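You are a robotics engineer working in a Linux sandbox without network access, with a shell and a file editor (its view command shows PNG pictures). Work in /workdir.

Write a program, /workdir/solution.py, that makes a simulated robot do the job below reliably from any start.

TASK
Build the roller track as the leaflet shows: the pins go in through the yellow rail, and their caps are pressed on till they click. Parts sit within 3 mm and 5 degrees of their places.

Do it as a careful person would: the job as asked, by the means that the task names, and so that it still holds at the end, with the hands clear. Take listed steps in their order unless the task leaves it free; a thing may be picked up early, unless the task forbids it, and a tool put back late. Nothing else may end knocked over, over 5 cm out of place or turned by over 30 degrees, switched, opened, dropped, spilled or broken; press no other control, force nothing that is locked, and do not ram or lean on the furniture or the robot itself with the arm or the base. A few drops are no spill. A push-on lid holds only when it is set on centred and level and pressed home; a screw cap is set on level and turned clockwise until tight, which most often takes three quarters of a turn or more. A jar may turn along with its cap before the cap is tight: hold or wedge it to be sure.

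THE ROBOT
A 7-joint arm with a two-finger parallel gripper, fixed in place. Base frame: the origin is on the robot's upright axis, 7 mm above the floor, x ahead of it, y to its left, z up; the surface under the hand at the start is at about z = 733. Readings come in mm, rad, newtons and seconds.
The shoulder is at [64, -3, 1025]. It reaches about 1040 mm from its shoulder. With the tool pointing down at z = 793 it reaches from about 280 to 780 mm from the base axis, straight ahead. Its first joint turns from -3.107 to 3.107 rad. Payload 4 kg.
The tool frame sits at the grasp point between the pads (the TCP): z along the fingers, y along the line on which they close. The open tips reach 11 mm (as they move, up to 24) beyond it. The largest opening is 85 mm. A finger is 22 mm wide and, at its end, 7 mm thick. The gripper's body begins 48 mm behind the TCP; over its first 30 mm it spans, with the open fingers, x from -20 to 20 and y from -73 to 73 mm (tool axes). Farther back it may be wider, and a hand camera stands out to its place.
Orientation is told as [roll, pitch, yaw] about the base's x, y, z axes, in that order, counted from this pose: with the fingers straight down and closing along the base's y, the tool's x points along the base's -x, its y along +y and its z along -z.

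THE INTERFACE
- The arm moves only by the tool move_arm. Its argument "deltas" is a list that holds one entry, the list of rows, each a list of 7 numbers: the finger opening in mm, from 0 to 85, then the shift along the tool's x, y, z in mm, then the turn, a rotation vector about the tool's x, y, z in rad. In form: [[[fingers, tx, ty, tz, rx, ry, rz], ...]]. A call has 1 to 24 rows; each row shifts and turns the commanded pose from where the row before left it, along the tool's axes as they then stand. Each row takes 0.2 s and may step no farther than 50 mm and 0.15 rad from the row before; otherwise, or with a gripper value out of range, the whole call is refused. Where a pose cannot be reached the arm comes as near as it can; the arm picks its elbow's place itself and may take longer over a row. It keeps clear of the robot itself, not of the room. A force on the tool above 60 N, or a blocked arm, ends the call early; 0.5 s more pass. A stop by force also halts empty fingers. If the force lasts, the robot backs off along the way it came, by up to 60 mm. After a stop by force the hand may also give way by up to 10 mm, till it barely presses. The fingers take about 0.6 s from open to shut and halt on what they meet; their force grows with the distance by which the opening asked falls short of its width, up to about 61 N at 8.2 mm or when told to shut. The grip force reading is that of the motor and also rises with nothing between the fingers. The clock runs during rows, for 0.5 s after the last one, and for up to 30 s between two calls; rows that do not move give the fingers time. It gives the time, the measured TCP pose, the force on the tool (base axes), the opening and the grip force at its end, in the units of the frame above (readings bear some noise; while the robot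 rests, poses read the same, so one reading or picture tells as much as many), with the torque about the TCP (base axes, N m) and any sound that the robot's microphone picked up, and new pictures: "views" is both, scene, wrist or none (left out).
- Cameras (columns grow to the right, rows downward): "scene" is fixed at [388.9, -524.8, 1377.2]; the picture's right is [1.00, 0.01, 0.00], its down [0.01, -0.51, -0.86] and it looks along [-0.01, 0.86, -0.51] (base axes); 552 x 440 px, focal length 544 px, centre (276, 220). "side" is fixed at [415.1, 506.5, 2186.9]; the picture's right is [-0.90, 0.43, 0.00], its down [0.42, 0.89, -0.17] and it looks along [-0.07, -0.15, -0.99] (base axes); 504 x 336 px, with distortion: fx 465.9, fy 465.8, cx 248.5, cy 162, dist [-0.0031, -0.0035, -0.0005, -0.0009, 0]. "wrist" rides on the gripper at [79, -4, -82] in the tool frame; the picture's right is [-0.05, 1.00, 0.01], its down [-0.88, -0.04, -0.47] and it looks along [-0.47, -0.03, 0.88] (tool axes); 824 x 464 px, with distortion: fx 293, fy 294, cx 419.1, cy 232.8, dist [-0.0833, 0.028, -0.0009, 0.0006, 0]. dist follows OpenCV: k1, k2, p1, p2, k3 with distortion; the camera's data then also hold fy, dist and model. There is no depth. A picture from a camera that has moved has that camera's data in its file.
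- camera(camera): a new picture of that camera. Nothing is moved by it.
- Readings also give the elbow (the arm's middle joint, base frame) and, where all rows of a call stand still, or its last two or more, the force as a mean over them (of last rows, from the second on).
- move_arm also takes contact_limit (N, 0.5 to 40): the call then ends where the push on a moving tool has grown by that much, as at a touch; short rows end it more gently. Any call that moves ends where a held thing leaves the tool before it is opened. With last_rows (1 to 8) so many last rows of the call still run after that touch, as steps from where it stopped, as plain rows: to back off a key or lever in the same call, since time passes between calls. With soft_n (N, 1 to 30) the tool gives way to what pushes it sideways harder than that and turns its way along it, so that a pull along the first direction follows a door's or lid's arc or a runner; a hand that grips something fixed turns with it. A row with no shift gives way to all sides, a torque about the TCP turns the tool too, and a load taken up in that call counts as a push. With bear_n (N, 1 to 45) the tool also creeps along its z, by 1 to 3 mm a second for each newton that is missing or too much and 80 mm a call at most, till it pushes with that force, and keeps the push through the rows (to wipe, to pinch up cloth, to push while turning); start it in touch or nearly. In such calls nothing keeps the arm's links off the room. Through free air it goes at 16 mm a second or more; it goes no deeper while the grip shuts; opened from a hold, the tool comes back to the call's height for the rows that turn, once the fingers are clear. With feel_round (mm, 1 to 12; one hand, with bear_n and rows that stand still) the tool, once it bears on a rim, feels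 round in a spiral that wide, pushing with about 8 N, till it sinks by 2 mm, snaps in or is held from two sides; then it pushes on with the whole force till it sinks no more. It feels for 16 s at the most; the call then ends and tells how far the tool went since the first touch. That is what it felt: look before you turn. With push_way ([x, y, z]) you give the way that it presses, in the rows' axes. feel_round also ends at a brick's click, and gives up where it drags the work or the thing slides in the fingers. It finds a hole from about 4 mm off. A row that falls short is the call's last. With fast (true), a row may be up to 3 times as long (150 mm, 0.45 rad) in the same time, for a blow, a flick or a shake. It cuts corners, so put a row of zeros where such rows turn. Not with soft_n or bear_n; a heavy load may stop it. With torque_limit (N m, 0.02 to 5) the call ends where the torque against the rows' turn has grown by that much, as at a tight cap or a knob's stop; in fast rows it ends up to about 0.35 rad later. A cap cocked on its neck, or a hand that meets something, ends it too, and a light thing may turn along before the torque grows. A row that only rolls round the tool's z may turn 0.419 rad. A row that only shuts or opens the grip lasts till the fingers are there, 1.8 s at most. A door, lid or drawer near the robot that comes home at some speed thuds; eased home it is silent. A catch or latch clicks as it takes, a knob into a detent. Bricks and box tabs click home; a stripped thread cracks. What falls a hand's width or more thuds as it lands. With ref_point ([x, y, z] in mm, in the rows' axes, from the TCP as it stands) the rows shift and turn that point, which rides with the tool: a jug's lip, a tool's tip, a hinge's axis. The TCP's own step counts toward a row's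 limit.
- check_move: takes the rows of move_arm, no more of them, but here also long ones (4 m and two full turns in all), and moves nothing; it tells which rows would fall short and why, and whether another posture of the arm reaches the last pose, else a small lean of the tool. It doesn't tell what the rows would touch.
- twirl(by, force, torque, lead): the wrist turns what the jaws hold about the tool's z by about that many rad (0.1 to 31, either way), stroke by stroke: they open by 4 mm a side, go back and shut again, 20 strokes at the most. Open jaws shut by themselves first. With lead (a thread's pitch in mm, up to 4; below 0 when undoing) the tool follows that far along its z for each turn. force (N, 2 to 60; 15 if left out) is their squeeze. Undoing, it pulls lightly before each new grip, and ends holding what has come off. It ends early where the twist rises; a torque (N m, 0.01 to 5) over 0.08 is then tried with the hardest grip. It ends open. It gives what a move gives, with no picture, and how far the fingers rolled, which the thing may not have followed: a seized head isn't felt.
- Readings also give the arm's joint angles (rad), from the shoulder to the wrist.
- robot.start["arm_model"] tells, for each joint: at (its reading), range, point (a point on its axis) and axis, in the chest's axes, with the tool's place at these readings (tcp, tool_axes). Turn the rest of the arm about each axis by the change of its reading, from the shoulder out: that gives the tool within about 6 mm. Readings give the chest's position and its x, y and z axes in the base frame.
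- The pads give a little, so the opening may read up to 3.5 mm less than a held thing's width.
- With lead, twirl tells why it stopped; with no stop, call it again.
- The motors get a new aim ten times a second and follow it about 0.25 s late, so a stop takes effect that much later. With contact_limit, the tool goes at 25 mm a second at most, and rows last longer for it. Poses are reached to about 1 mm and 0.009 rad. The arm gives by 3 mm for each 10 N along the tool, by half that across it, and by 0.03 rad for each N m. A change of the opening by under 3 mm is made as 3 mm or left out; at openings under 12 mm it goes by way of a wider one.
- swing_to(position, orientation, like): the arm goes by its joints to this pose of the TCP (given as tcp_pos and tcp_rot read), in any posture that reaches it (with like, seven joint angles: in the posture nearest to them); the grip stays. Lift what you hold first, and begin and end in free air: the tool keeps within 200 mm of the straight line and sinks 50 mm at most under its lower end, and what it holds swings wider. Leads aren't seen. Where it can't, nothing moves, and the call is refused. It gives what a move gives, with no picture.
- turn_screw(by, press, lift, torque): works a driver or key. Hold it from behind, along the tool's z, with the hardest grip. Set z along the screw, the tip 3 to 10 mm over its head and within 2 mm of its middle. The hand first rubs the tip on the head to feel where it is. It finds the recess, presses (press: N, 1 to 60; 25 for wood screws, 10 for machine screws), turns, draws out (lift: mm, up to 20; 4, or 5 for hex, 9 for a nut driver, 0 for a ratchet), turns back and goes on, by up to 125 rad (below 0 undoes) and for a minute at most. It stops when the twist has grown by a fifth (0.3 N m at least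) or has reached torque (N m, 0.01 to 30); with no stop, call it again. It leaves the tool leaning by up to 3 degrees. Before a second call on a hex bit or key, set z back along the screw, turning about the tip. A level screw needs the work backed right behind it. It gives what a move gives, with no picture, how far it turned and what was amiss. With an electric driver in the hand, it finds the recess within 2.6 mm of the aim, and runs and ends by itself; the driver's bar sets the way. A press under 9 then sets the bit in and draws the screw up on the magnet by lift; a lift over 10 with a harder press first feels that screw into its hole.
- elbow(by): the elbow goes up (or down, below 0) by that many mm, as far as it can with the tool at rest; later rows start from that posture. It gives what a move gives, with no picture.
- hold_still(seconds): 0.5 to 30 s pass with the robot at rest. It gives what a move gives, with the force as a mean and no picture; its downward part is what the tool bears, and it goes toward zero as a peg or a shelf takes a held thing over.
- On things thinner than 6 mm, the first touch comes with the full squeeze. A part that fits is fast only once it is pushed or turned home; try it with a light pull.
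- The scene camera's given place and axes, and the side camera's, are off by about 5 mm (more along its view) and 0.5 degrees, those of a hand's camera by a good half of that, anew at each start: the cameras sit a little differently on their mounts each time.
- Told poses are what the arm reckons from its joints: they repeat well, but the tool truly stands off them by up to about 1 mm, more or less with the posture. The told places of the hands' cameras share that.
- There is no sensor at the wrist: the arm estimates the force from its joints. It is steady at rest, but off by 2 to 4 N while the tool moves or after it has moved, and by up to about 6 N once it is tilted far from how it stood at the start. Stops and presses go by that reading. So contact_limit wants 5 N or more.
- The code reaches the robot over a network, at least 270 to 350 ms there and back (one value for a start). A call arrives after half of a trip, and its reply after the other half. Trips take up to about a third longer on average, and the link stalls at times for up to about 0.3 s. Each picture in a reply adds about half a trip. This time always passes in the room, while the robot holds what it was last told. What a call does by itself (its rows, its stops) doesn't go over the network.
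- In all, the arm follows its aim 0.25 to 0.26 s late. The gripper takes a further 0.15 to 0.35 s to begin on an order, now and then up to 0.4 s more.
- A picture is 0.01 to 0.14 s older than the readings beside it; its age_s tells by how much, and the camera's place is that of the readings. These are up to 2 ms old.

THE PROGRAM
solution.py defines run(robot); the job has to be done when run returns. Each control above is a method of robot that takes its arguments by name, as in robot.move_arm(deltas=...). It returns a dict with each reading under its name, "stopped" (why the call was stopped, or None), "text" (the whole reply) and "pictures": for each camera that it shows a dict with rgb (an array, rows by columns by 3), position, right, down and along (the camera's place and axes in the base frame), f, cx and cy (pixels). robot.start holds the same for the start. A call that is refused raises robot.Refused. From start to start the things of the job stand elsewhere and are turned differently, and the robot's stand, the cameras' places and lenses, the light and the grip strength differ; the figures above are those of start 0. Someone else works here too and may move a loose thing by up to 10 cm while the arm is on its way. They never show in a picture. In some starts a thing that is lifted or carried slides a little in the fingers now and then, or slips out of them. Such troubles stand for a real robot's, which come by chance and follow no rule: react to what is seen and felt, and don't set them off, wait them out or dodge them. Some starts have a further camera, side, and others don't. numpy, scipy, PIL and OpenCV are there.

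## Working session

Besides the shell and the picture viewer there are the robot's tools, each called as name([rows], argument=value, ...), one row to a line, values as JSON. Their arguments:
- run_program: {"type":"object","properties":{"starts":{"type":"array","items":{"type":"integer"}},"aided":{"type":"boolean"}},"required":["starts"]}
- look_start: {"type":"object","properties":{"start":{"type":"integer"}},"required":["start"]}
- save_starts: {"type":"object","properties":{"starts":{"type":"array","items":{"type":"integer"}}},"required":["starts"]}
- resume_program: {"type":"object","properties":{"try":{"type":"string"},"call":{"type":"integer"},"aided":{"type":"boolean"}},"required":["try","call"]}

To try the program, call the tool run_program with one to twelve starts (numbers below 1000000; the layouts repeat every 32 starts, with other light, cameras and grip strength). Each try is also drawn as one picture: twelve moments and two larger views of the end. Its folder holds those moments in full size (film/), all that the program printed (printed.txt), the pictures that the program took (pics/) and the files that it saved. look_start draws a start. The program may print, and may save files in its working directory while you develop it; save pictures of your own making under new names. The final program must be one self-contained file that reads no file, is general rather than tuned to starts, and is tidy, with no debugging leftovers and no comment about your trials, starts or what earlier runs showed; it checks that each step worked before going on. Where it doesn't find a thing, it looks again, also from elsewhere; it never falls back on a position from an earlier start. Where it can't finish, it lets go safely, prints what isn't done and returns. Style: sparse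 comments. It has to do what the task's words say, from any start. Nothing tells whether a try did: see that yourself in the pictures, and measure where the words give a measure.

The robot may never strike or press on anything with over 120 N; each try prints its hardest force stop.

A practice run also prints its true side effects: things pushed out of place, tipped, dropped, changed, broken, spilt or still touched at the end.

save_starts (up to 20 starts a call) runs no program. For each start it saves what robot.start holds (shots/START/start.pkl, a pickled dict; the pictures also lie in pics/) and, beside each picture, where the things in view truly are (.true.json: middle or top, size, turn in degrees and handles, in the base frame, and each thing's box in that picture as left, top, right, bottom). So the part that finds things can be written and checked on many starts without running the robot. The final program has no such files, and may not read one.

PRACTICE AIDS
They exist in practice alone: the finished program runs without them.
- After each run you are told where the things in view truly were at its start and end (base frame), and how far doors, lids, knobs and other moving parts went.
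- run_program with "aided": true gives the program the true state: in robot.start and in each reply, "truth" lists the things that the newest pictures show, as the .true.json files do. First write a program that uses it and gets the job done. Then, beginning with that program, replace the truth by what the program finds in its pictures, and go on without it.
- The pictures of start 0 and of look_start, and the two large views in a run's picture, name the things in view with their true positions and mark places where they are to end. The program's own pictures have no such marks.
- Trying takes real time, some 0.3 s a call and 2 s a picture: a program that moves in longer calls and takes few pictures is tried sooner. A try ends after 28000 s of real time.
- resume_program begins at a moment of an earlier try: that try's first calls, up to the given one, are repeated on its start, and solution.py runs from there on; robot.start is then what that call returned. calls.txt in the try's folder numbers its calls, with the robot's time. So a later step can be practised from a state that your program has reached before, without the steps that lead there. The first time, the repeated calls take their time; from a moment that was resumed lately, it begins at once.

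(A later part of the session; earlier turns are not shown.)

```bash
cd /workdir && cat src/a_base.py src/d_arm.py
```

```text
"""Builds the roller track: rollers into the cradles, pins through the yellow rail, caps on."""
import re
from itertools import combinations

import cv2
import numpy as np
from scipy import ndimage
from scipy.spatial.transform import Rotation

UP = np.array([0.0, 0.0, 1.0])
FINGERS_DOWN = np.diag([-1.0, 1.0, -1.0])
TOLD_TABLE = 733.0
rad = np.radians


# ---------------------------------------------------------------- geometry

def unit(v):
    v = np.asarray(v, float)
    return v / np.maximum(np.linalg.norm(v, axis=-1, keepdims=True), 1e-9)


def turn(rotvec):
    return cv2.Rodrigues(np.asarray(rotvec, float))[0]


def level(yaw):
    return np.array([np.cos(yaw), np.sin(yaw), 0.0])


def sloping(yaw, slope):
    return level(yaw) * np.cos(slope) + UP * np.sin(slope)


def heading(v):
    return np.arctan2(v[1], v[0])


def angle_between(a, b):
    return np.arccos(np.clip(unit(a) @ unit(b), -1, 1))


def axes_of(rpy):
    return Rotation.from_euler("xyz", rpy).as_matrix() @ FINGERS_DOWN


def rpy_of(axes):
    return Rotation.from_matrix(axes @ FINGERS_DOWN).as_euler("xyz")


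def tip_reach(opening):
    """How far the finger tips stand beyond the TCP; they swing on 57 mm links."""
    return 24.2 - 57 + np.sqrt(57 ** 2 - (opening / 2 - 5.5) ** 2)


def gripper_solids(opening):
    """Corner points of convex pieces that cover the gripper, in the tool frame."""
    tip, half = tip_reach(opening), opening / 2
    pieces = [
        [(11, half, tip), (11, half + 7.5, tip), (11, half, tip - 39), (11, half + 7.5, tip - 39)],
        [(8, half + 6, tip - 3), (8, half + 13, tip - 3), (8, half + 6, tip - 40), (8, half + 16, tip - 40)],
        [(14, half + 1, tip - 38), (20, half + 13, tip - 38), (20, half + 1, tip - 46),
         (20, 5, -76), (20, 20, -76)],
        [(14, half + 10, tip - 42), (14, half + 32, tip - 42), (14, 54 + 0.5 * half, -60), (14, 20, -70)],
        [(24, 0, -54), (24, 24, -54), (38, 0, -68), (38, 38, -68)],
    ]
    return [np.array([(sx * x, sy * y, z) for x, y, z in piece for sx in (-1, 1)], float)
            for piece in pieces for sy in (-1, 1)]


# ---------------------------------------------------------------- pictures

class View:
    """A picture with its camera. `mount` corrects the told place and axes of the hand camera."""

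    def __init__(self, reply, camera="wrist", mount=np.zeros(6)):
        pic = reply["pictures"][camera]
        self.rgb = cv2.GaussianBlur(np.asarray(pic["rgb"], np.float32), (0, 0), 0.6)
        self.focal = np.array([pic["f"], pic.get("fy", pic["f"])], float)
        self.centre = np.array([pic["cx"], pic["cy"]], float) - 0.5
        self.dist = np.array(pic.get("dist", np.zeros(5)), float)
        u, _, vt = np.linalg.svd(np.array([pic["right"], pic["down"], pic["along"]], float).T)
        self.told = np.array(pic["position"], float), u @ vt
        self.tcp, self.tool = np.array(reply["tcp_pos"], float), axes_of(reply["tcp_rot"])
        self.remount(mount)
        self.free = np.ones(self.rgb.shape[:2], np.uint8)
        if camera == "wrist":
            for solid in gripper_solids(reply["gripper_width"]):
                self.hide(solid @ self.tool.T + self.tcp, 1 if mount.any() else 9)

    def remount(self, mount):
        self.eye = self.told[0] + self.told[1] @ mount[:3]
        self.axes = self.told[1] @ turn(mount[3:])

    def as_if_mounted(self, points, mount):
        """Points that look from here as the given ones would with another mount."""
        seen = ((points - self.told[0]) @ self.told[1] - mount[:3]) @ turn(mount[3:])
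        return seen @ self.axes.T + self.eye

    def hide(self, points, margin=2):
        hull = cv2.convexHull(self.project(points).round().astype(np.int32))
        cv2.fillConvexPoly(self.free, hull, 0)
        cv2.polylines(self.free, [hull], True, 0, 2 * margin - 1)

    def project(self, points):
        q = (np.asarray(points, float) - self.eye) @ self.axes
        depth = np.maximum(q[..., 2], 0.3 * np.hypot(q[..., 0], q[..., 1]) + 1e-6)
        x, y = q[..., 0] / depth, q[..., 1] / depth
        k1, k2, p1, p2, k3 = self.dist
        r2 = np.minimum(x * x + y * y, 4.0)
        k = 1 + r2 * (k1 + r2 * (k2 + r2 * k3))
        return np.stack([x * k + 2 * p1 * x * y + p2 * (r2 + 2 * x * x),
                         y * k + p1 * (r2 + 2 * y * y) + 2 * p2 * x * y], -1) * self.focal + self.centre

    def rays(self, uv):
        matrix = np.array([[self.focal[0], 0, self.centre[0]], [0, self.focal[1], self.centre[1]], [0, 0, 1]])
        flat = cv2.undistortPoints(np.asarray(uv, float).reshape(-1, 1, 2), matrix, self.dist).reshape(-1, 2)
        return unit(np.c_[flat, np.ones(len(flat))] @ self.axes.T)

    def sees(self, uv, border=3):
        h, w = self.free.shape
        x, y = uv[..., 0].round().astype(int), uv[..., 1].round().astype(int)
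        inside = (x >= border) & (x < w - border) & (y >= border) & (y < h - border)
        return inside & (self.free[y.clip(0, h - 1), x.clip(0, w - 1)] > 0)

    def colour(self, uv):
        grid = np.asarray(uv, np.float32).reshape(len(uv), -1, 2)
        out = cv2.remap(self.rgb, grid, None, cv2.INTER_CUBIC, borderMode=cv2.BORDER_REPLICATE)
        return np.maximum(out, 0).reshape(*np.shape(uv)[:-1], 3)

    def plan(self, height, middle, half, cell):
        """The picture as a map of a level plane: colours, where it is seen, and the cells' places."""
        ticks = np.arange(-half, half + cell / 2, cell)
        x, y = np.meshgrid(middle[0] + ticks, middle[1] + ticks)
        places = np.dstack([x, y, np.full_like(x, height)])
        uv = self.project(places)
        return self.colour(uv), self.sees(uv), places


class Outline:
    """A model's visible edge points at x: how they move with x, and the colours across each of them."""

    def __init__(self, model, views, x, units, reach):
        self.reach, self.offsets = reach, np.arange(-reach, reach + 0.1, 0.5)
        across = np.arange(-reach - 0.5, reach + 0.6, 0.5)[:, None]
        nudges = 1e-3 * np.diag(units)[units > 0]
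        moves, strips = [np.zeros((0, len(nudges)))], [np.zeros((0, len(across), 3), np.float32)]
        for view in views:
            points, tangents, shown = model(x, view, True)
            uv = view.project(points)
            shown = shown & view.sees(uv)
            if shown.any():
                uv = uv[shown]
                normal = unit(view.project(points[shown] + 0.2 * tangents[shown]) - uv)[:, ::-1] * [1, -1]
                nudged = [model(x + nudge, view, False)[shown] for nudge in nudges]
                moves.append(((view.project(nudged) - uv) * normal).sum(2).T / 1e-3)
                strips.append(view.colour(uv[:, None] + normal[:, None] * across))
        self.moves, self.strips = np.vstack(moves), np.vstack(strips)

    @staticmethod
    def change(strips):
        return np.linalg.norm(strips[:, 2:] - strips[:, :-2], axis=2)

    def contrast(self):
        return self.change(self.strips) / (0.6 * np.sqrt(self.strips.mean((1, 2)) + 15))[:, None]

    def search(self, strayed):
        """The step, out of many scattered ones, that puts most points on edges of brightness and of hue."""
        hue = np.log(self.strips + 15)
        slopes = self.contrast(), self.change(hue - hue.mean(2, keepdims=True)) / 0.04
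        evidence = sum(share * (slope == ndimage.maximum_filter1d(slope, 7)) * slope ** 2 / (1 + slope ** 2)
                       for share, slope in zip((0.4, 0.6), slopes))
        random, rows, size = np.random.default_rng(0), np.arange(len(evidence)), (1200, len(strayed))
        best = np.zeros((1, len(strayed)))
        for spread, blur, keep in ((1, 4, 60), (0.35, 3, 30), (0.18, 2, 15), (0.08, 2, 1)):
            steps = np.vstack([best, np.resize(best, size) + spread * random.normal(size=size)])
            smooth = np.pad(2.5 * blur * ndimage.gaussian_filter1d(evidence, blur), ((0, 0), (1, 1)))
            columns = np.clip(2 * (steps @ self.moves.T + self.reach) + 1.5, 0, smooth.shape[1] - 1).astype(int)
            merit = smooth[rows, columns].mean(1) - 0.003 * ((steps + strayed) ** 2).sum(1)
            best = steps[np.argsort(-merit)[:keep]]
        return best[0], merit.max()

    def refine(self, strayed, shade=None):
        """The step toward the nearest edges, and the share of the points that then lie on one."""
        slope = self.contrast() if shade is None else self.change(shade(self.strips)[..., None])
        before, here, after, offsets = slope[:, :-2], slope[:, 1:-1], slope[:, 2:], self.offsets[1:-1]
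        merit = np.sqrt(here) * ((here >= before) & (here > after)) * np.exp(-0.8 * (offsets / self.reach) ** 2)
        best = np.arange(len(slope)), merit.argmax(1)
        a, b, c = before[best], here[best], after[best]
        offset = offsets[best[1]] + np.clip(0.25 * (c - a) / np.maximum(2 * b - a - c, 1e-6), -0.5, 0.5)
        trust = (merit[best] > 0) * b ** 2 / (1 + b ** 2)
        step = np.zeros(len(strayed))
        for width in np.linspace(0.7, 0.2, 5) * self.reach:
            weight = trust / (1 + ((self.moves @ step - offset) / width) ** 2) ** 2 / (0.4 * self.reach) ** 2
            weighted = self.moves.T * weight
            step = np.linalg.solve(weighted @ self.moves + np.eye(len(step)), weighted @ offset - strayed)
        return step, np.mean(trust * (np.abs(self.moves @ step - offset) < 0.8))


def fit_edges(model, views, start, slack, searches=0, shade=None):
    """Moves a model's parameters, each by about its slack, till it lies on the edges in the views.

    It gets near by scattered searches or by the edges of shade(rgb). Also returns the share of edges found.
    """
    x, slack, support = np.array(start, float), np.array(slack, float), 0.0
    stages = [(40, Outline.search, ())] * searches
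    if shade is not None:
        stages += [(reach, Outline.refine, (shade,)) for reach in (16, 14, 12, 9, 7, 5, 4)]
    stages += [(reach, Outline.refine, ()) for reach in (3, 2.5, 2, 2)]
    free = slack > 0
    for reach, method, extra in stages:
        outline = Outline(model, views, x, slack, reach)
        if len(outline.moves) < 15:
            return x, 0.0
        step, support = method(outline, (x - start)[free] / slack[free], *extra)
        x[free] += step * slack[free]
    return x, support


# ---------------------------------------------------------------- the arm

class Setback(Exception):
    """A step did not work out and may be tried again."""


class Dropped(Setback):
    """The part has left the fingers."""


HAND_HULL = np.array([(x, side * y, z) for side in (-1, 1) for x, y, z in [
    (11, 32, 24), (-11, 32, 24), (20, 73, -55), (-20, 73, -55), (85, 20, -75), (110, 20, -95),
    (82, 48, -140), (-58, 20, -85), (35, 35, -220), (-35, 35, -220)]], float)


def hand(yaw, lean=0.0, roll=0.0):
    """Tool axes with the camera looking toward yaw; lean tips the fingers that way, roll turns about it."""
    return Rotation.from_euler("ZXY", [yaw, roll, -lean]).as_matrix() @ FINGERS_DOWN


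class Arm:
    UPPER_ARM, FOREARM, WRIST_TO_TCP = 421.0, 314.0, 310.0

    def __init__(self, robot):
        self.robot, self.last = robot, robot.start
        self.mount, self.clicked, self.loaded = np.zeros(6), False, False
        self.opening = min(85.0, self.last["gripper_width"])
        self.shoulder = np.array(self.last["chest position"]) + np.r_[self.last["arm_model"]["point"][0][:2], 0]
        self.aim, self.aim_axes = self.tcp, self.axes

    @property
    def tcp(self):
        return np.array(self.last["tcp_pos"], float)

    @property
    def axes(self):
        return axes_of(self.last["tcp_rot"])

    @property
    def force(self):
        return np.array(self.last.get("mean force", self.last["contact_force"]), float)

    @property
    def width(self):
        return self.last["gripper_width"]

    def follow(self, poses, step=45.0, rest=0, **options):
        """Moves through (place, axes) poses. Returns why it ended early, or None."""
        rows, first_axes = [], self.aim_axes
        for place, axes in poses:
            shift, twist = place - self.aim, Rotation.from_matrix(self.aim_axes.T @ axes).as_rotvec()
            count = int(max(np.linalg.norm(shift) / step, np.linalg.norm(twist) / 0.145)) + 1
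            for _ in range(count):
                rows.append([self.opening, *(shift @ self.aim_axes / count), *(twist / count)])
                self.aim_axes = self.aim_axes @ turn(twist / count)
            self.aim = np.array(place, float)
        rows = np.array(rows + [[self.opening] + [0] * 6] * rest, float).tolist()
        views = options.pop("views", None)
        while rows:
            chunk, rows = rows[:24], rows[24:]
            self.last = self.robot.move_arm(deltas=[chunk], **options, **({"views": views} if views and not rows else {}))
            for sound in re.findall("snap|click|pop", str(self.last.get("heard"))):
                self.clicked = sound != "pop"
            ended = self.last["stopped"] or next((key for key in self.last if key.startswith("out of reach")), None)
            if ended:
                straight = "row's line" in ended and np.allclose(first_axes, self.aim_axes, atol=1e-3)
                self.anchor(1, 0 if straight else 1)
            if self.loaded and (self.width < self.opening + 2.5 or "left the tool" in str(ended)):
                self.loaded = False
                self.anchor(1, 1)
                raise Dropped("the part slipped out of the fingers")
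            if ended:
                return ended
        return None

    def anchor(self, place_share, axes_share):
        """Draws the reckoned aim toward the measured pose."""
        self.aim = self.aim + place_share * (self.tcp - self.aim)
        self.aim_axes = self.aim_axes @ turn(axes_share * Rotation.from_matrix(self.aim_axes.T @ self.axes).as_rotvec())

    def go(self, place, axes=None, **options):
        """A move that has to arrive."""
        ended = self.follow([(place, self.aim_axes if axes is None else axes)], **options)
        if ended:
            raise Setback(ended)

    def jaws(self, opening):
        self.opening = float(opening)
        self.follow([], rest=3)

    def look(self):
        if "wrist" not in (self.last.get("pictures") or {}):
            self.follow([], rest=1, views="wrist")
        return View(self.last, "wrist", self.mount)

    def settle(self, place, axes, point=np.zeros(3)):
        """Goes through free air and corrects the aim till a point of the tool truly is where this pose puts it."""
        for share in (0.8, 0.6, 0.5, 0):
            self.go(place, axes, step=12, rest=1, contact_limit=15)
            miss = self.tcp - place + (self.axes - axes) @ point
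            self.aim = self.aim + share * miss
            if np.linalg.norm(miss) < 0.6:
                return

    def spare_reach(self, place, axes):
        """About how many millimetres are left before the elbow or the wrist comes to its end."""
        wrist = place - self.WRIST_TO_TCP * axes[:, 2] - self.shoulder
        span = np.linalg.norm(wrist)
        droop = np.arccos(np.clip((span ** 2 + self.FOREARM ** 2 - self.UPPER_ARM ** 2) / (2 * span * self.FOREARM), -1, 1))
        bend = angle_between(turn(droop * unit(np.cross(UP, wrist))) @ wrist, axes[:, 2])
        return min(self.UPPER_ARM + self.FOREARM - 17 - span, span - 260, 200 * (1.95 - bend))

    def within_reach(self, place, axes):
        """The place, drawn toward the robot as far as it has to be."""
        while self.spare_reach(place, axes) < 0 and np.hypot(*(place - self.shoulder)[:2]) > 300:
            place = place - 5 * level(heading(place - self.shoulder))
        return place

    def polar(self, place, axes, near=-np.pi):
        """A pose as radius, bearing, height, the wrist's twist (taken nearest to `near`) and the tool's tilt."""
        out = place - self.shoulder
        bearing = heading(out)
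        tilt = unit(np.cross(-UP, axes[:, 2])) * angle_between(-UP, axes[:, 2])
        twist = heading(-(turn(-tilt) @ axes)[:, 0]) - bearing
        return np.r_[np.hypot(*out[:2]), bearing, place[2], near + (twist - near + np.pi) % (2 * np.pi) - np.pi,
                     turn(-bearing * UP) @ tilt]

    def from_polar(self, q):
        place = (self.shoulder + q[0] * level(q[1])) * [1, 1, 0] + q[2] * UP
        return place, turn(turn(q[1] * UP) @ q[4:]) @ hand(q[1] + q[3])

    def route(self, place, axes, radius):
        """Poses from here to there that swing and twist no farther out than the radius."""
        start = self.polar(self.aim, self.aim_axes, self.last["joint angles"][6] - np.pi)
        corners = np.array([start, start, self.polar(place, axes), self.polar(place, axes)])
        corners[1:3, 0] = np.minimum(corners[1:3, 0], radius)
        poses = []
        for a, b in zip(corners, corners[1:]):
            change = b - a
            span = np.linalg.norm(change[:3] * [1, max(a[0], b[0]), 1]) / 43
            count = int(np.ceil(max(span, np.linalg.norm([change[1] + change[3], *change[4:]]) / 0.135)))
            poses += [self.from_polar(a + change * (k + 1) / count) for k in range(count)]
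        return poses or [(place, axes)]

    def raise_elbow(self):
        if abs(self.last["joint angles"][2]) > 0.9:
            self.last = self.robot.elbow(by=300)

    def take_posture(self, bearing):
        """Brings the empty hand high and near, with the elbow up and the wrist in the middle of its range."""
        self.follow([(np.r_[self.aim[:2], max(self.aim[2], TOLD_TABLE + 250)], self.aim_axes)])
        for radius in (400, 340, 460):
            place, axes = self.from_polar(np.r_[radius, bearing, TOLD_TABLE + 330, -np.pi / 2, 0, 0, 0])
            try:
                self.last = self.robot.swing_to(position=place.tolist(), orientation=rpy_of(axes).tolist(),
                                                like=[float(bearing), 0.25, 0, 1.5, 0, 1.4, 1.57])
            except self.robot.Refused:
                continue
            self.anchor(1, 1)
            return
```

```bash
cd /workdir && sed -n 1,420p src/e_job.py
```

```text
# ---------------------------------------------------------------- the job

ROLLS = rad(sorted(range(-36, 37, 3), key=abs))
SEATS = (3, 2, 1, 0)


class BadGrip(Setback):
    """The part has to be put down and taken anew."""


class Stuck(Exception):
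    """The job cannot go on."""


def finger_points(opening):
    """Points on the ends of the fingers, in the tool frame."""
    tip = tip_reach(opening)
    sections = (11, 0, 0), (11, 4, 0), (11, 7.5, 0), (8, 13, 3), (11, 13, 12), (11, 15, 25), (11, 16, 38), (14, 32, 42)
    return np.array([(x * width, side * (opening / 2 + y), tip - back)
                     for side in (-1, 1) for x in np.linspace(-1, 1, 5) for width, y, back in sections])


def roomiest(plans, room):
    """The first plan with room enough, or else the one that lacks least."""
    tried = []
    for plan in plans:
        tried.append((room(plan), plan))
        if tried[-1][0] >= 0:
            break
    return max(tried, key=lambda entry: entry[0])[1]


class Job:
    def __init__(self, robot):
        self.robot, self.arm = robot, Arm(robot)
        self.frame = self.leaflet = self.overview = None
        self.measured = self.inspected = False
        self.grip = self.source = self.fallen = None
        self.tries_left = 0
        self.guesses, self.neighbours, self.failed_grasps = {}, [], []
        self.done = {ROLLER: set(), PIN: set(), CAP: set()}
        self.beds = {ROLLER: [], PIN: [], CAP: []}
        self.shifted_pins = set()

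    # ------------------------------------------------------------ getting about

    def room(self, poses):
        """Millimetres to spare at these poses: in reach, and to the leaflet, the frame and the table."""
        spare, tallest = [], self.frame.table + (47 if len(self.done[ROLLER]) == 4 else 55)
        for place, axes in poses:
            hull = place + HAND_HULL @ axes.T
            body = hull[HAND_HULL[:, 2] < 0]
            if self.arm.loaded:
                hull = np.vstack([hull, self.held(place, axes).at(self.grip[0].half + 10)])
            spare += [self.arm.spare_reach(place, axes), self.leaflet.distance(hull).min() - 10,
                      self.frame.distance(body).min() - 8, body[:, 2].min() - tallest]
        return min(spare)

    def rise(self):
        arm, height = self.arm, self.frame.table + 108
        if arm.aim[2] < height - 4:
            arm.go(arm.within_reach(np.r_[arm.aim[:2], height], arm.aim_axes), step=25)

    def travel(self, place, axes):
        """Goes over everything that lies on the table, then down to the pose."""
        arm = self.arm
        self.rise()
        over = arm.within_reach(np.r_[place[:2], max(place[2], self.frame.table + 108)], axes)
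        route = roomiest((arm.route(over, axes, radius) for radius in range(860, 360, -30)), self.room)
        ended = arm.follow(route, step=25 if arm.loaded else 45)
        if ended:
            raise Setback(ended)
        arm.raise_elbow()
        arm.anchor(0.8, 0.3)
        guard = {"contact_limit": 15} if place[2] < over[2] - 5 else {}
        arm.go(place, axes, step=20, rest=1, views="wrist", **guard)

    def view_from(self, along, across, up, facing, lean=0):
        frame, arm = self.frame, self.arm
        axes = hand(frame.yaw + rad(facing), rad(lean))
        self.travel(arm.within_reach(frame.middle + np.array([along, across, up]) @ frame.axes, axes), axes)
        return arm.look()

    # ------------------------------------------------------------ finding things

    def frame_guesses(self):
        start, arm = self.robot.start, self.arm
        for camera in ("scene", "wrist", "side"):
            if camera in start["pictures"]:
                yield from spot_frames(View(start, camera))
        for bearing in rad([0, 45, 90, 135, 90, 45, 0, -45, -90, -135]):
            arm.take_posture(bearing)
            yield from spot_frames(arm.look())
            yield from spot_frames(View({**arm.last, **self.robot.camera(camera="scene")}, "scene"))

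    def find_frame(self):
        """Measures the frame from all round, and with it how the hand camera truly sits."""
        arm = self.arm
        arm.opening = 85
        arm.take_posture(heading(arm.tcp - arm.shoulder))
        for guess in self.frame_guesses():
            self.frame, self.leaflet = guess, Leaflet([], guess)
            views = [self.view_from(0, 30, 160, -90)]
            nearer = spot_frames(views[0], guess.middle, 300)
            if not nearer:
                continue
            self.frame = Frame(fit_edges(frame_model(), views, nearer[0].x, (10, 10, 15, 0.08, 0), shade=rail_shade)[0])
            views += [self.view_from(*station) for station in (
                (0, 65, 65, -90), (0, 65, 62, -90, 25), (-50, 0, 90, 180, -10),
                (0, -30, 120, 90), (0, -65, 65, 90), (0, -65, 62, 90, 25))]
            x, slack = np.r_[self.frame.x, np.zeros(6)], (5, 5, 8, 0.03, 0.04, 3, 3, 3, 0.006, 0.006, 0.006)
            for _ in range(2):
                x, support = fit_edges(frame_model(), views, x, slack, shade=rail_shade)
            note("frame", x, support)
            if support > 0.65:
                self.frame, arm.mount, self.measured = Frame(x), x[5:], True
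                return
        raise Stuck("the frame cannot be found")

    def survey(self, along=0):
        self.arm.opening = 85
        stations = [(along, v, 210, 90 if v < 0 else -90, -5) for v in (-330, -200, -70, 70, 200, 330)]
        if self.frame.local(self.arm.tcp)[1] > 0:
            stations.reverse()
        self.overview, self.guesses = [self.view_from(*station) for station in stations], {}
        leaflet = Leaflet(self.overview, self.frame)
        if leaflet.found:
            self.leaflet = leaflet

    def at_home(self, kind, index, frame=None):
        frame = frame or self.frame
        axis = -frame.across if kind is CAP else frame.across
        return Part(kind, frame.seat(index, kind.home) - 0.5 * UP, axis, frame.scale)

    def fitted_parts(self, *kinds):
        return [self.at_home(kind, index) for kind in kinds or self.done for index in self.done[kind]]

    def seen_at_home(self, kind, index, views):
        home = self.at_home(kind, index)
        part = home.fitted(views, self.frame, (1.5, 0.7, 0, 0.01, 0), 0)
        note("home", kind.name, index, self.frame.axes @ (part.middle - home.middle), part.support)
        return (part.support > 0.35 and np.linalg.norm(part.middle - home.middle) < 3
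                and (kind is PIN or part.has_its_colour(views)))

    def seat_of(self, part):
        """The seat in whose hole this pin is caught or on whose pin this cap sits, if any."""
        across = {PIN: 1 - Frame.HALF_WIDTH, CAP: PIN.home + PIN.half - 2}.get(part.kind)
        return next((index for index in SEATS if across and part.distance(self.frame.seat(index, across)) < 0), None)

    def inspect(self):
        """Looks at the track from both sides and strikes off what is not in its place."""
        self.arm.opening = 85
        yellow, blue = self.view_from(0, -25, 85, 90), self.view_from(0, 25, 85, -90)
        caught = self.seat_of(self.fallen) if self.fallen else None
        for index in SEATS:
            if index in self.done[CAP] and not self.seen_at_home(CAP, index, [blue]):
                self.done[CAP].remove(index)
            if index in self.done[PIN] - self.done[CAP] and not self.seen_at_home(PIN, index, [yellow, blue]):
                self.shifted_pins.add(index)
            if self.seen_at_home(ROLLER, index, [yellow, blue]):
                self.done[ROLLER].add(index)
            elif index not in self.done[PIN] and index != caught:
                self.done[ROLLER].discard(index)
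        self.inspected = True

    def spot_loose(self, kind, views, near=None):
        """Guesses for loose parts; the leaflet's pictures and the fitted parts are left out."""
        guesses, red_parts = [], [] if kind is PIN else self.fitted_parts(ROLLER, CAP)
        for guess, view in sorted(((guess, view) for view in views for guess in spot(kind, view, self.frame, near)),
                                  key=lambda entry: -entry[0][0]):
            sight = guess[1] + np.arange(0, 40, 3)[:, None] * unit(view.eye - guess[1])
            taken = red_parts + [Part(kind, middle, level(yaw), self.frame.scale) for _, middle, yaw in guesses]
            if not self.leaflet.hides(guess[1], view.eye) and all(part.distance(sight).min() > 3 for part in taken):
                guesses.append(guess)
        return guesses

    def guess_from_overview(self, kind):
        """As many likely places as parts are wanted, nearest first, and two less likely ones."""
        shoulder, wanted = self.arm.shoulder, 4 - len(self.done[kind])
        guesses = [guess for guess in self.spot_loose(kind, self.overview) if np.linalg.norm(guess[1] - shoulder) < 950]
        likely = sorted(guesses[:wanted], key=lambda guess: np.linalg.norm(guess[1] - shoulder))
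        if kind is CAP and len(likely) > 1:
            crosswise = heading(likely[0][1] - likely[-1][1]) + np.pi / 2
            likely = [(score, middle, crosswise) for score, middle, _ in likely]
        if self.fallen and self.fallen.kind is kind:
            place = np.r_[self.fallen.middle[:2], self.frame.table + kind.rest]
            likely = [(1, place, self.fallen.yaw)] + sorted(likely, key=lambda guess: np.linalg.norm(guess[1] - place))
        note("guesses", kind.name, [(round(g[0], 2), g[1][:2]) for g in likely + guesses[wanted:wanted + 2]])
        return likely + guesses[wanted:wanted + 2]

    def look_over(self, kind, guess):
        """Views of a place, from nearly above and from both sides, and the loose parts that they show."""
        arm, (_, middle, yaw) = self.arm, guess
        stations = ([(30, 0, 135), (-20, 55, 105), (-20, -55, 105)] if kind is PIN else
                    [(55, 0, 100), (5, 50, 78), (5, -50, 78)])

        def poses(way, roll, spread):
            axes, lowest = hand(way, 0, roll), self.frame.table + 108 + 25 * abs(np.sin(roll))
            places = [middle + ahead * level(way) + spread * aside * level(way + np.pi / 2) - back * axes[:, 2]
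                      for ahead, aside, back in stations]
            return [(place - axes[:, 2] * max(lowest - place[2], 0) / np.cos(roll), axes) for place in places]

        ways = sorted((yaw, yaw + np.pi), key=lambda way: level(way) @ arm.aim_axes[:, 0])
        if self.frame.distance(middle) < 40:
            ways.sort(key=lambda way: level(way) @ self.frame.across * self.frame.local(middle)[1])
        arm.opening, views = 80, []
        for place, axes in roomiest((poses(way, roll, spread) for spread in (1, 0.7) for roll in ROLLS for way in ways),
                                    self.room):
            self.travel(arm.within_reach(place, axes), axes)
            views.append(arm.look())
        guesses = sorted(self.spot_loose(kind, views[:1], middle)[:5], key=lambda g: np.linalg.norm(g[1] - middle))
        parts = []
        for guess in guesses[:3] + [guess]:
            if all(other.distance(guess[1]) > 3 for other in parts):
                part = identify(kind, guess, views, self.frame)
                note("   id", round(guess[0], 2), part, part.has_its_colour(views)) if part.support < 0.62 else None
                if (part.support > 0.48 and part.has_its_colour(views) and self.leaflet.distance(part.middle) > 8
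                        and all(other.distance(part.middle) > 0 for other in parts + self.fitted_parts(kind))):
                    parts.append(part)
        note("seen", kind.name, middle, parts)
        return views, parts

    def find(self, kind):
        """A loose part that can be taken, and the views of it. Where the known places fail, it surveys anew."""
        for along in (None, 0, -90, 60):
            if along is not None:
                self.survey(along)
            if kind not in self.guesses:
                self.guesses[kind] = self.guess_from_overview(kind)
            guesses, put_off = self.guesses[kind], 0
            while guesses:
                guess = guesses.pop(0)
                views, parts = self.look_over(kind, guess)
                if not parts:
                    continue
                part, *self.neighbours = sorted(parts, key=lambda part: np.linalg.norm(part.middle - guess[1]))
                guesses[:] = [other for other in guesses if part.distance(other[1]) > 8]
                off_centre = np.hypot(*(part.middle - guess[1])[:2]) > 35
                spare = self.grasp_room(roomiest(self.grasps(part), self.grasp_room))
                awkward = spare < 0 or kind is PIN and not self.on_rest(part) and self.seat_of(part) is None
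                if put_off < 3 and (off_centre or awkward and guesses and self.neighbours):
                    put_off += 1
                    guesses.insert(0 if off_centre else len(self.neighbours), (1, part.middle, part.yaw))
                elif spare > -12:
                    return part, views
        raise Stuck(f"no loose {kind.name} can be found within reach")

    # ------------------------------------------------------------ holding things

    def held(self, place=None, axes=None):
        """The part in the fingers, with the tool at this pose or where it is now."""
        kind, middle, axis = self.grip
        if place is None:
            place, axes = self.arm.tcp, self.arm.axes
        return Part(kind, place + axes @ middle, axes @ axis, self.frame.scale)

    def keep_grip(self, part):
        self.grip = part.kind, (part.middle - self.arm.tcp) @ self.arm.axes, part.axis @ self.arm.axes

    def pose_for(self, middle, axis, up):
        """The tool's pose that gives the held part this place and axis, with the hand toward `up`."""
        _, offset, own_axis = self.grip
        bases = []
        for ahead, over in ((axis, up), (own_axis, -UP)):
            side = unit(np.cross(over, ahead))
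            bases.append(np.array([ahead, side, np.cross(ahead, side)]))
        axes = bases[0].T @ bases[1]
        return middle - axes @ offset, axes

    def on_rest(self, part):
        return abs(part.middle[2] - self.frame.table - part.kind.rest * part.scale) < 4 and abs(part.slope) < 0.1

    def grasps(self, part):
        """Ways to take a part as (place, axes, its width there), plainest first."""
        kind, width = part.kind, 2 * part.kind.radius * part.scale
        along, usual_lean, deepest, free_depth = {
            ROLLER: (0, 0, 11, 22), PIN: (-56, rad(20), 7, 17), CAP: (-6.7, 0, 8, 22)}[kind]
        if kind is PIN and len(self.failed_grasps) % 3 and self.beds[PIN] and self.seat_of(part) is None:
            along, usual_lean, width = -10 if len(self.failed_grasps) % 3 == 1 else 12, 0, 14 * part.scale
        if not self.on_rest(part):
            free_depth = width / 2 - 1.5
        ways = [(end.yaw, end.slope + usual_lean + extra, 2 * abs(extra))
                for end in ([part] if kind is PIN else [part, part.flipped()])
                for extra in rad([0, -6, 6, -12, 12, -20, 20, -30, 30, -40])]
        if kind is CAP and abs(part.slope) > 1.1:
            along, free_depth = 6 * np.sign(part.slope), 14.5 * part.scale
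            ways = [(self.frame.yaw + way, lean, -2 * abs(lean + 0.1))
                    for way in rad(np.arange(0, 360, 30)) for lean in rad([-48, -43, -38, -30, -20, 36, 31, 26, 18, 8])]
        choices = [(cost + abs(roll) + 0.05 * level(way) @ self.arm.aim_axes[:, 0], way, lean, roll)
                   for way, lean, cost in ways for roll in ROLLS]
        for _, way, lean, roll in sorted(choices):
            corner = 11 * abs(np.sin(lean))
            depth = min(deepest, free_depth - corner - (width / 2 + 13) * abs(np.sin(roll)))
            if kind is CAP and self.on_rest(part):
                depth = min(depth, 3.8 - corner)
            if depth > 1.3:
                axes = turn(roll * part.axis) @ hand(way, lean)
                yield part.at(along) - (tip_reach(width) - depth) * axes[:, 2], axes, width

    def hover(self, place, axes):
        """The pose from which the fingers go straight to a grasp, with their tips above the track."""
        return place - max(50, (self.frame.table + 68 - place[2]) / -axes[2, 2] + 24) * axes[:, 2], axes

    def grasp_room(self, grasp):
        place, axes, width = grasp
        over = self.hover(place, axes)
        fingers = np.vstack([stop + finger_points(width + 8) @ axes.T for stop in np.linspace(place, over[0], 6)])
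        gaps = [self.frame.rail_distance(fingers)] + [part.distance(fingers) for part in self.neighbours + self.fitted_parts()]
        spare = min(self.room([(place, axes), over]), np.min(gaps) - 1, 0)
        failures = sum(np.linalg.norm(place - old_place) < 6 and abs((axes * old_axes).sum(0)).min() > 0.99
                       for old_place, old_axes in self.failed_grasps)
        return spare - 3 * failures

    def pick(self, kind):
        arm = self.arm
        part, views = self.find(kind)
        self.guesses[kind].insert(0, (1, part.middle, part.yaw))
        if kind is CAP:
            part = mouth_forward(part, views)
        place, axes, width = roomiest(self.grasps(part), self.grasp_room)
        arm.opening = width + 24
        self.travel(*self.hover(place, axes))
        views.append(arm.look())
        part = part.fitted(views, self.frame)
        again = part.fitted(views[-1:], self.frame, (0.5, 0.5, 0, 0, 0), 0)
        note("pick", kind.name, part, again.support)
        if again.support < max(0.25, 0.5 * part.support):
            raise Setback(f"the {kind.name} is no longer where it was")
        part = mouth_forward(again, views) if kind is CAP else again
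        place, axes, width = roomiest(self.grasps(part), self.grasp_room)
        note("grasp", np.degrees(Rotation.from_matrix(axes @ FINGERS_DOWN).as_euler("ZXY")), self.grasp_room((place, axes, width)))
        over, arm.opening = self.hover(place, axes), width + 8
        if angle_between(axes[:, 0], arm.aim_axes[:, 0]) > 0.5:
            self.travel(*over)
        try:
            self.close_on(part, place, axes, width)
        except Setback:
            self.failed_grasps.append((place, axes))
            arm.jaws(width + 8)
            arm.follow([over], step=15)
            raise
        self.guesses[kind].pop(0)
        self.source, self.fallen = part, None
        if self.on_rest(part) and kind is not CAP:
            self.beds[kind].insert(0, part)
            if kind is PIN:
                self.beds[CAP].append(Part(CAP, part.at(5) - 6 * UP, np.cross(UP, part.axis), part.scale))
        if self.seat_of(part) is None:
            arm.go(arm.aim - 12 * axes[:, 2] if abs(part.slope) > 0.1 else arm.aim + 12 * UP, step=6)
            arm.go(*over, step=20)
        elif kind is CAP:
            self.shifted_pins.add(self.seat_of(part))
            arm.go(arm.aim + 18 * self.frame.across, step=3)

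    def close_on(self, part, place, axes, width):
        arm, kind = self.arm, part.kind

        def check_depth():
            if (place - arm.tcp) @ axes[:, 2] > (5 if kind is ROLLER else 2.3):
                raise Setback(f"the fingers met something beside the {kind.name}")

        arm.settle(place - (kind.radius + 14) * axes[:, 2], axes)
        if arm.follow([(place, axes)], contact_limit=8):
            note("met", (place - arm.tcp) @ axes)
            arm.go(arm.aim - 0.5 * axes[:, 2])
        check_depth()
        arm.jaws(width - 7 if kind is ROLLER else 0)
        note("grip", arm.width, width, arm.last["gripper_force"], (arm.tcp - place) @ axes, arm.force)
        check_depth()
        if not width - 3 < arm.width < width + 1.2:
            raise Setback(f"the fingers did not close on the {kind.name}")
        self.keep_grip(part)
        self.grip = kind, self.grip[1] * [1, 0, 1], unit(self.grip[2] * [1, 0, 1])
        arm.loaded, self.failed_grasps = True, []
        by_the_shaft = width < 1.5 * kind.radius
        self.tries_left = 0 if by_the_shaft else 3

    def check_hold(self):
        """Sees how the part sits in the fingers now, and whether it can be fitted like that."""
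        view, before = self.arm.look(), self.held()
        part = find_in_hand(before, view, self.frame)
        note("hold", part.kind.name, self.frame.axes @ (part.middle - before.middle), np.degrees(part.slope - before.slope), part, self.arm.width)
        if part.support < 0.42 or not part.has_its_colour([view]) or part.distance(view.tcp + 20 * view.tool[:, 2]) > 3:
            raise BadGrip(f"the {part.kind.name} has left the finger tips")
        self.keep_grip(part)
        if not self.tries_left:
            raise BadGrip(f"the {part.kind.name} cannot be fitted as it is held")

    def frame_from_here(self):
        """The frame as it appears in this posture of the arm."""
        model = frame_model(set(SEATS) - self.done[ROLLER])
        x, support = fit_edges(model, [self.arm.look()], self.frame.x, (0.5, 0.5, 0.2, 0.002, 0))
        return Frame(x) if support > 0.5 and np.linalg.norm(x[:3] - self.frame.middle) < 1.5 else self.frame

    def upright_for(self, goals):
        """The way up for the hand, as near to upright as lets it take the part through these (middle, axis)."""
        def room(up):
            return self.room(self.pose_for(*goal, up) for goal in goals) - 3

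        up = roomiest((turn(roll * self.frame.across) @ UP for roll in ROLLS), room)
        if room(up) < -12:
            raise BadGrip("the hand has no room with the part held like this")
        return up

    def release(self, by):
        arm = self.arm
        arm.loaded = False
        arm.jaws(arm.width + by)
        arm.follow([(arm.aim - 35 * arm.aim_axes[:, 2], arm.aim_axes)], step=15)

    def put_back(self):
        """Lays the held part down as level as the hand can: on a free rest, a cap between the posts of a pin's."""
        arm, kind = self.arm, self.source.kind
        beds = self.beds[kind] or [self.source]

        def poses(bed, way, tilt, roll):
            lowest = bed.middle + kind.half * abs(np.sin(tilt)) * UP
            return [self.pose_for(lowest + lift * UP, sloping(way, tilt), turn(roll * level(way)) @ UP)
```

```bash
cd /workdir && sed -n 420,900p src/e_job.py
```

```text
            return [self.pose_for(lowest + lift * UP, sloping(way, tilt), turn(roll * level(way)) @ UP)
                    for lift in (35, 10, -0.5)]

        plans = ((bed, bed.yaw + way, tilt, roll) for tilt in ROLLS for roll in ROLLS
                 for bed in beds for way in ([0] if kind is PIN else [0, np.pi]))
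        plan = roomiest(plans, lambda plan: self.room(poses(*plan)))
        over, near, down = poses(*plan)
        beds.sort(key=lambda bed: bed is plan[0])
        self.travel(*over)
        arm.settle(*near)
        arm.follow([down], step=2, contact_limit=6)
        note("put back", self.held(), np.degrees(plan[2:]))
        if kind in self.guesses:
            self.guesses[kind].insert(0, (1, plan[0].middle, plan[0].yaw))
        self.release(6)

    # ------------------------------------------------------------ the three steps

    def lay_roller(self, index):
        arm = self.arm
        way = np.copysign(1, self.held().axis @ self.frame.across)
        goal = self.frame.seat(index) + 42 * UP, way * self.frame.across
        up = self.upright_for([goal, (self.frame.seat(index), goal[1])])
        self.travel(*self.pose_for(*goal, up))
        self.check_hold()
        frame = self.frame_from_here()
        for aside in (0, 1.2, -1.2, 2.4, -2.4):
            seat = frame.seat(index, aside)
            arm.settle(*self.pose_for(seat + 28 * UP, way * frame.across, up))
            arm.follow([self.pose_for(seat - 1.5 * UP, way * frame.across, up)], contact_limit=7)
            note("lowered", aside, frame.local(self.held().middle), frame.axes @ arm.force)
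            if frame.local(self.held().middle)[2] < 4:
                break
        else:
            raise Setback("the roller does not go down between the rails")
        self.release(8)
        if not self.seen_at_home(ROLLER, index, [arm.look()]):
            raise Dropped("the roller does not lie in its cradles")
        self.done[ROLLER].add(index)

    def insert_pin(self, index):
        arm, frame = self.arm, self.frame

        def entered(depth, aside=0, above=0):
            """The head starts high, over whatever lies beside the frame, and sinks as the pin goes in."""
            axis = unit(frame.across - UP * np.interp(depth, (8, 20, 40), (0.07, 0.025, 0)))
            hole = frame.seat(index, -Frame.HALF_WIDTH) + aside * frame.along + above * UP
            return hole + (depth - PIN.half) * frame.scale * axis, axis

        def depth_now():
            return frame.local(self.held().at(PIN.half))[1] + Frame.HALF_WIDTH

        def push_to(depth, step, *offset):
            """Goes on after a bump for as long as the pin gains ground."""
            for _ in range(8):
                start = depth_now()
                stops = [d for d in (8, 20, 40) if start + 2 < d < depth] + [depth]
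                bumped = arm.follow([self.pose_for(*entered(d, *offset), up) for d in stops], step=step,
                                    contact_limit=4 + 3 * step)
                note("pin in", depth_now(), offset, frame.axes @ arm.force)
                if not bumped or depth_now() < start + 0.7:
                    return

        before_rail = entered(-22, -22 if index else 22, 9)
        up = self.upright_for([before_rail, entered(-4), entered(40), entered(104)])
        if self.seat_of(self.held()) is None:
            self.travel(*self.pose_for(*before_rail, up))
            self.check_hold()
            frame = self.frame_from_here()
            up = self.upright_for([before_rail, entered(-4), entered(40), entered(104)])
            for offset in ((0, 0), (0, 3), (0, -3), (3, 0), (-3, 0)):
                arm.settle(*self.pose_for(*entered(-4, *offset), up), self.grip[1] + PIN.half * frame.scale * self.grip[2])
                push_to(14, 2, *offset)
                if depth_now() > 10:
                    break
        else:
            arm.follow([self.pose_for(*entered(depth_now()), up)], step=2, contact_limit=16)
            push_to(depth_now() + 10, 2)
        if depth_now() > 10:
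            head = self.held().at(-52)
            axis = unit(frame.seat(index, 2 - Frame.HALF_WIDTH) - head) if depth_now() < 50 else self.held().axis
            self.keep_grip(Part(PIN, head + 52 * frame.scale * axis, axis, frame.scale))
            push_to(99, 4)
        if depth_now() < 80:
            arm.follow([self.pose_for(*entered(d), up) for d in (40, 20, 8, -14) if d < depth_now()], step=6)
            raise Setback("the pin does not go in")
        self.release(12)
        self.done[PIN].add(index)
        self.shifted_pins.add(index)
        self.push_pin_home(index)

    def push_pin_home(self, index):
        """Pushes on the head with the edge of the fingers; a held cap stays behind that edge."""
        arm, frame = self.arm, self.frame
        facing, aside = (np.sign(self.grip[2][0]), arm.width / 2 + 4) if arm.loaded else (1, 0)
        head = self.at_home(PIN, index).at(-PIN.half) - 11 * frame.across
        plans = ([(head + way - axes @ [0, aside, tip_reach(0) - 5], axes)
                  for way in (30 * UP - 30 * frame.across, -30 * frame.across, 8 * frame.across)]
                 for axes in (hand(frame.yaw + facing * np.pi / 2, 0, roll) for roll in ROLLS))
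        over, behind, through = roomiest(plans, self.room)
        arm.opening = 0
        self.travel(*over)
        arm.go(*behind, contact_limit=8)
        for limit in (10, 20, 30):
            arm.follow([through], step=3, contact_limit=limit)
            short = (head - arm.tcp) @ frame.across
            note("pushed", short, frame.axes @ arm.force)
            if short < 1.3:
                break
        arm.go(arm.aim - 14 * frame.across, step=10)
        arm.go(*over, step=20)
        if short < -5:
            self.done[PIN].discard(index)
        if not -5 <= short < 2:
            raise Setback("the pin is not felt at home")
        self.shifted_pins.discard(index)

    def press_cap(self, index):
        arm, frame, tilt = self.arm, self.frame, rad(25)

        def hooked(tilt, up):
            """The cap, tilted so that the upper edge of its bore rests on the pin just past the pin's taper."""
            axis = -frame.across * np.cos(tilt) - up * np.sin(tilt)
            over = up * np.cos(tilt) - frame.across * np.sin(tilt)
            rest = self.at_home(PIN, index, frame).at(PIN.half - 6.3) + 7 * frame.scale * up
            return rest - frame.scale * (7.4 * axis + 7.3 * over), axis

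        def way_up():
            (middle, axis), home = hooked(tilt, UP), self.at_home(CAP, index)
            up = self.upright_for([(middle + 25 * UP, axis), (middle, axis), (home.middle, home.axis)])
            place, axes = self.pose_for(home.middle, home.axis, up)
            if frame.rail_distance(place + finger_points(arm.width) @ axes.T).min() < 0.5:
                raise BadGrip("the fingers would meet the rail before the cap is home")
            return up

        up = way_up()
        if index in self.shifted_pins:
            self.push_pin_home(index)
        middle, axis = hooked(0, up)
        self.travel(*self.pose_for(middle + 14 * frame.across + 24 * UP, axis, up))
        self.check_hold()
        frame = self.frame_from_here()
        up = way_up()
        place, axes = self.pose_for(*hooked(tilt, up), up)
        arm.go(place + 9 * frame.across + 20 * up, axes, step=10)
        arm.settle(place + 9 * frame.across + 1.5 * up, axes)
        self.shifted_pins.add(index)
        arm.clicked = False
        try:
            arm.go(place + 1.5 * up, step=3, rest=2)
            arm.go(place - 3.5 * up, step=2, rest=2)
            note("rests", frame.axes @ (arm.tcp - place), frame.axes @ arm.force)
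            poses = [self.pose_for(*hooked(angle, up), up) for angle in np.linspace(tilt, 0, 9)[1:]]
            arm.follow([(place - 3.5 * up, axes) for place, axes in poses], rest=2)
            note("level", frame.axes @ (arm.tcp - poses[-1][0]), frame.axes @ arm.force)
            self.press_all_round(frame, up)
        except Setback:
            if arm.loaded:
                arm.follow([(arm.aim + 18 * frame.across, arm.aim_axes)], step=3)
            raise
        self.release(12)
        if not self.seen_at_home(CAP, index, [arm.look()]):
            self.inspected = False
        self.done[CAP].add(index)

    def press_all_round(self, frame, up):
        """Presses the cap on till it clicks. The loose pin would give way to a straight push, so the cap
        bears on it from each side in turn, slightly askew, which draws the two together."""
        arm, ahead = self.arm, -frame.across
        side = np.cross(up, ahead)
        centre = self.held().at(4.5)

        def pose(advance, load=0, skew=0, phase=0):
            axis = unit(ahead + skew * (np.cos(phase) * up - np.sin(phase) * side))
            shift = advance * ahead + load * (np.cos(phase) * side + 0.7 * np.sin(phase) * up)
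            return self.pose_for(centre + shift - 4.5 * frame.scale * axis, axis, up)

        def gone():
            return self.held().at(4.5) - centre

        arm.go(*pose(0, 11, 0.05), step=5, rest=2)
        for load, skew in np.linspace((11, 0.05), (20, 0.075), 12):
            if arm.clicked or gone() @ side > 6:
                break
            start = gone() @ ahead
            arm.follow([pose(start + 0.3 * phase, load, skew, phase) for phase in np.linspace(0, 2 * np.pi, 13)[1:]])
            note("round", load, "now", frame.axes @ gone(), "gap", frame.local(self.held().at(8))[1] - 46, frame.axes @ arm.force, arm.width, "SNAP" * arm.clicked)
        arm.follow([pose(gone() @ ahead)], step=3, rest=2)
        if not arm.clicked:
            raise Setback("the cap did not click")

    # ------------------------------------------------------------ the whole

    def fit_one(self, kind):
        if self.arm.loaded and (not self.tries_left or self.grip[0] is not kind):
            self.put_back()
        elif not self.arm.loaded:
            self.pick(kind)
        else:
            self.fit_held(kind)

    def fit_held(self, kind):
        self.tries_left -= 1
        index = self.seat_of(self.held())
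        if index is None:
            index = next(index for index in SEATS if index not in self.done[kind])
        {ROLLER: self.lay_roller, PIN: self.insert_pin, CAP: self.press_cap}[kind](index)
        if len(self.done[kind]) == 4:
            self.inspected = False

    def take_step(self):
        """Does whatever is due next. False once the track is built and seen to be."""
        kind = next((kind for kind in self.done if len(self.done[kind]) < 4), None)
        if not self.measured:
            self.find_frame()
            self.inspected = True
        elif not self.overview:
            self.survey()
        elif not self.inspected:
            self.inspect()
        elif kind:
            self.fit_one(kind)
        else:
            return False
        return True

    def build(self):
        setbacks = most_fitted = 0
        for _ in range(160):
            try:
                if not self.take_step():
                    return
            except (Setback, self.robot.Refused) as trouble:
                note("SETBACK", str(trouble))
                print(f"Setback: {trouble}")
                setbacks += 1
                if setbacks > 10:
                    raise Stuck(trouble)
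                if isinstance(trouble, BadGrip):
                    self.tries_left = 0
                if isinstance(trouble, Dropped):
                    self.fallen, self.overview, self.inspected = self.held(), None, False
                self.arm.anchor(1, 1)
            fitted = len(self.fitted_parts())
            if fitted > most_fitted:
                setbacks, most_fitted = 0, fitted
        raise Stuck("the parts do not stay in place")

    def stand_clear(self):
        """Puts down what is still held and takes the hand away."""
        for _ in range(3):
            try:
                if self.arm.loaded:
                    self.put_back()
                if self.measured:
                    self.view_from(-40, 25, 170, -90)
                return
            except (Setback, self.robot.Refused):
                self.arm.anchor(1, 1)


def run(robot):
    job = Job(robot)
    try:
        job.build()
        print("The track is built: four rollers, four pins, and four caps that clicked.")
    except Stuck as trouble:
        left = ", ".join(f"{4 - len(seats)} {kind.name}s" for kind, seats in job.done.items())
        print(f"Not finished, as {trouble}. Still to be fitted: {left}.")
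    job.stand_clear()
```

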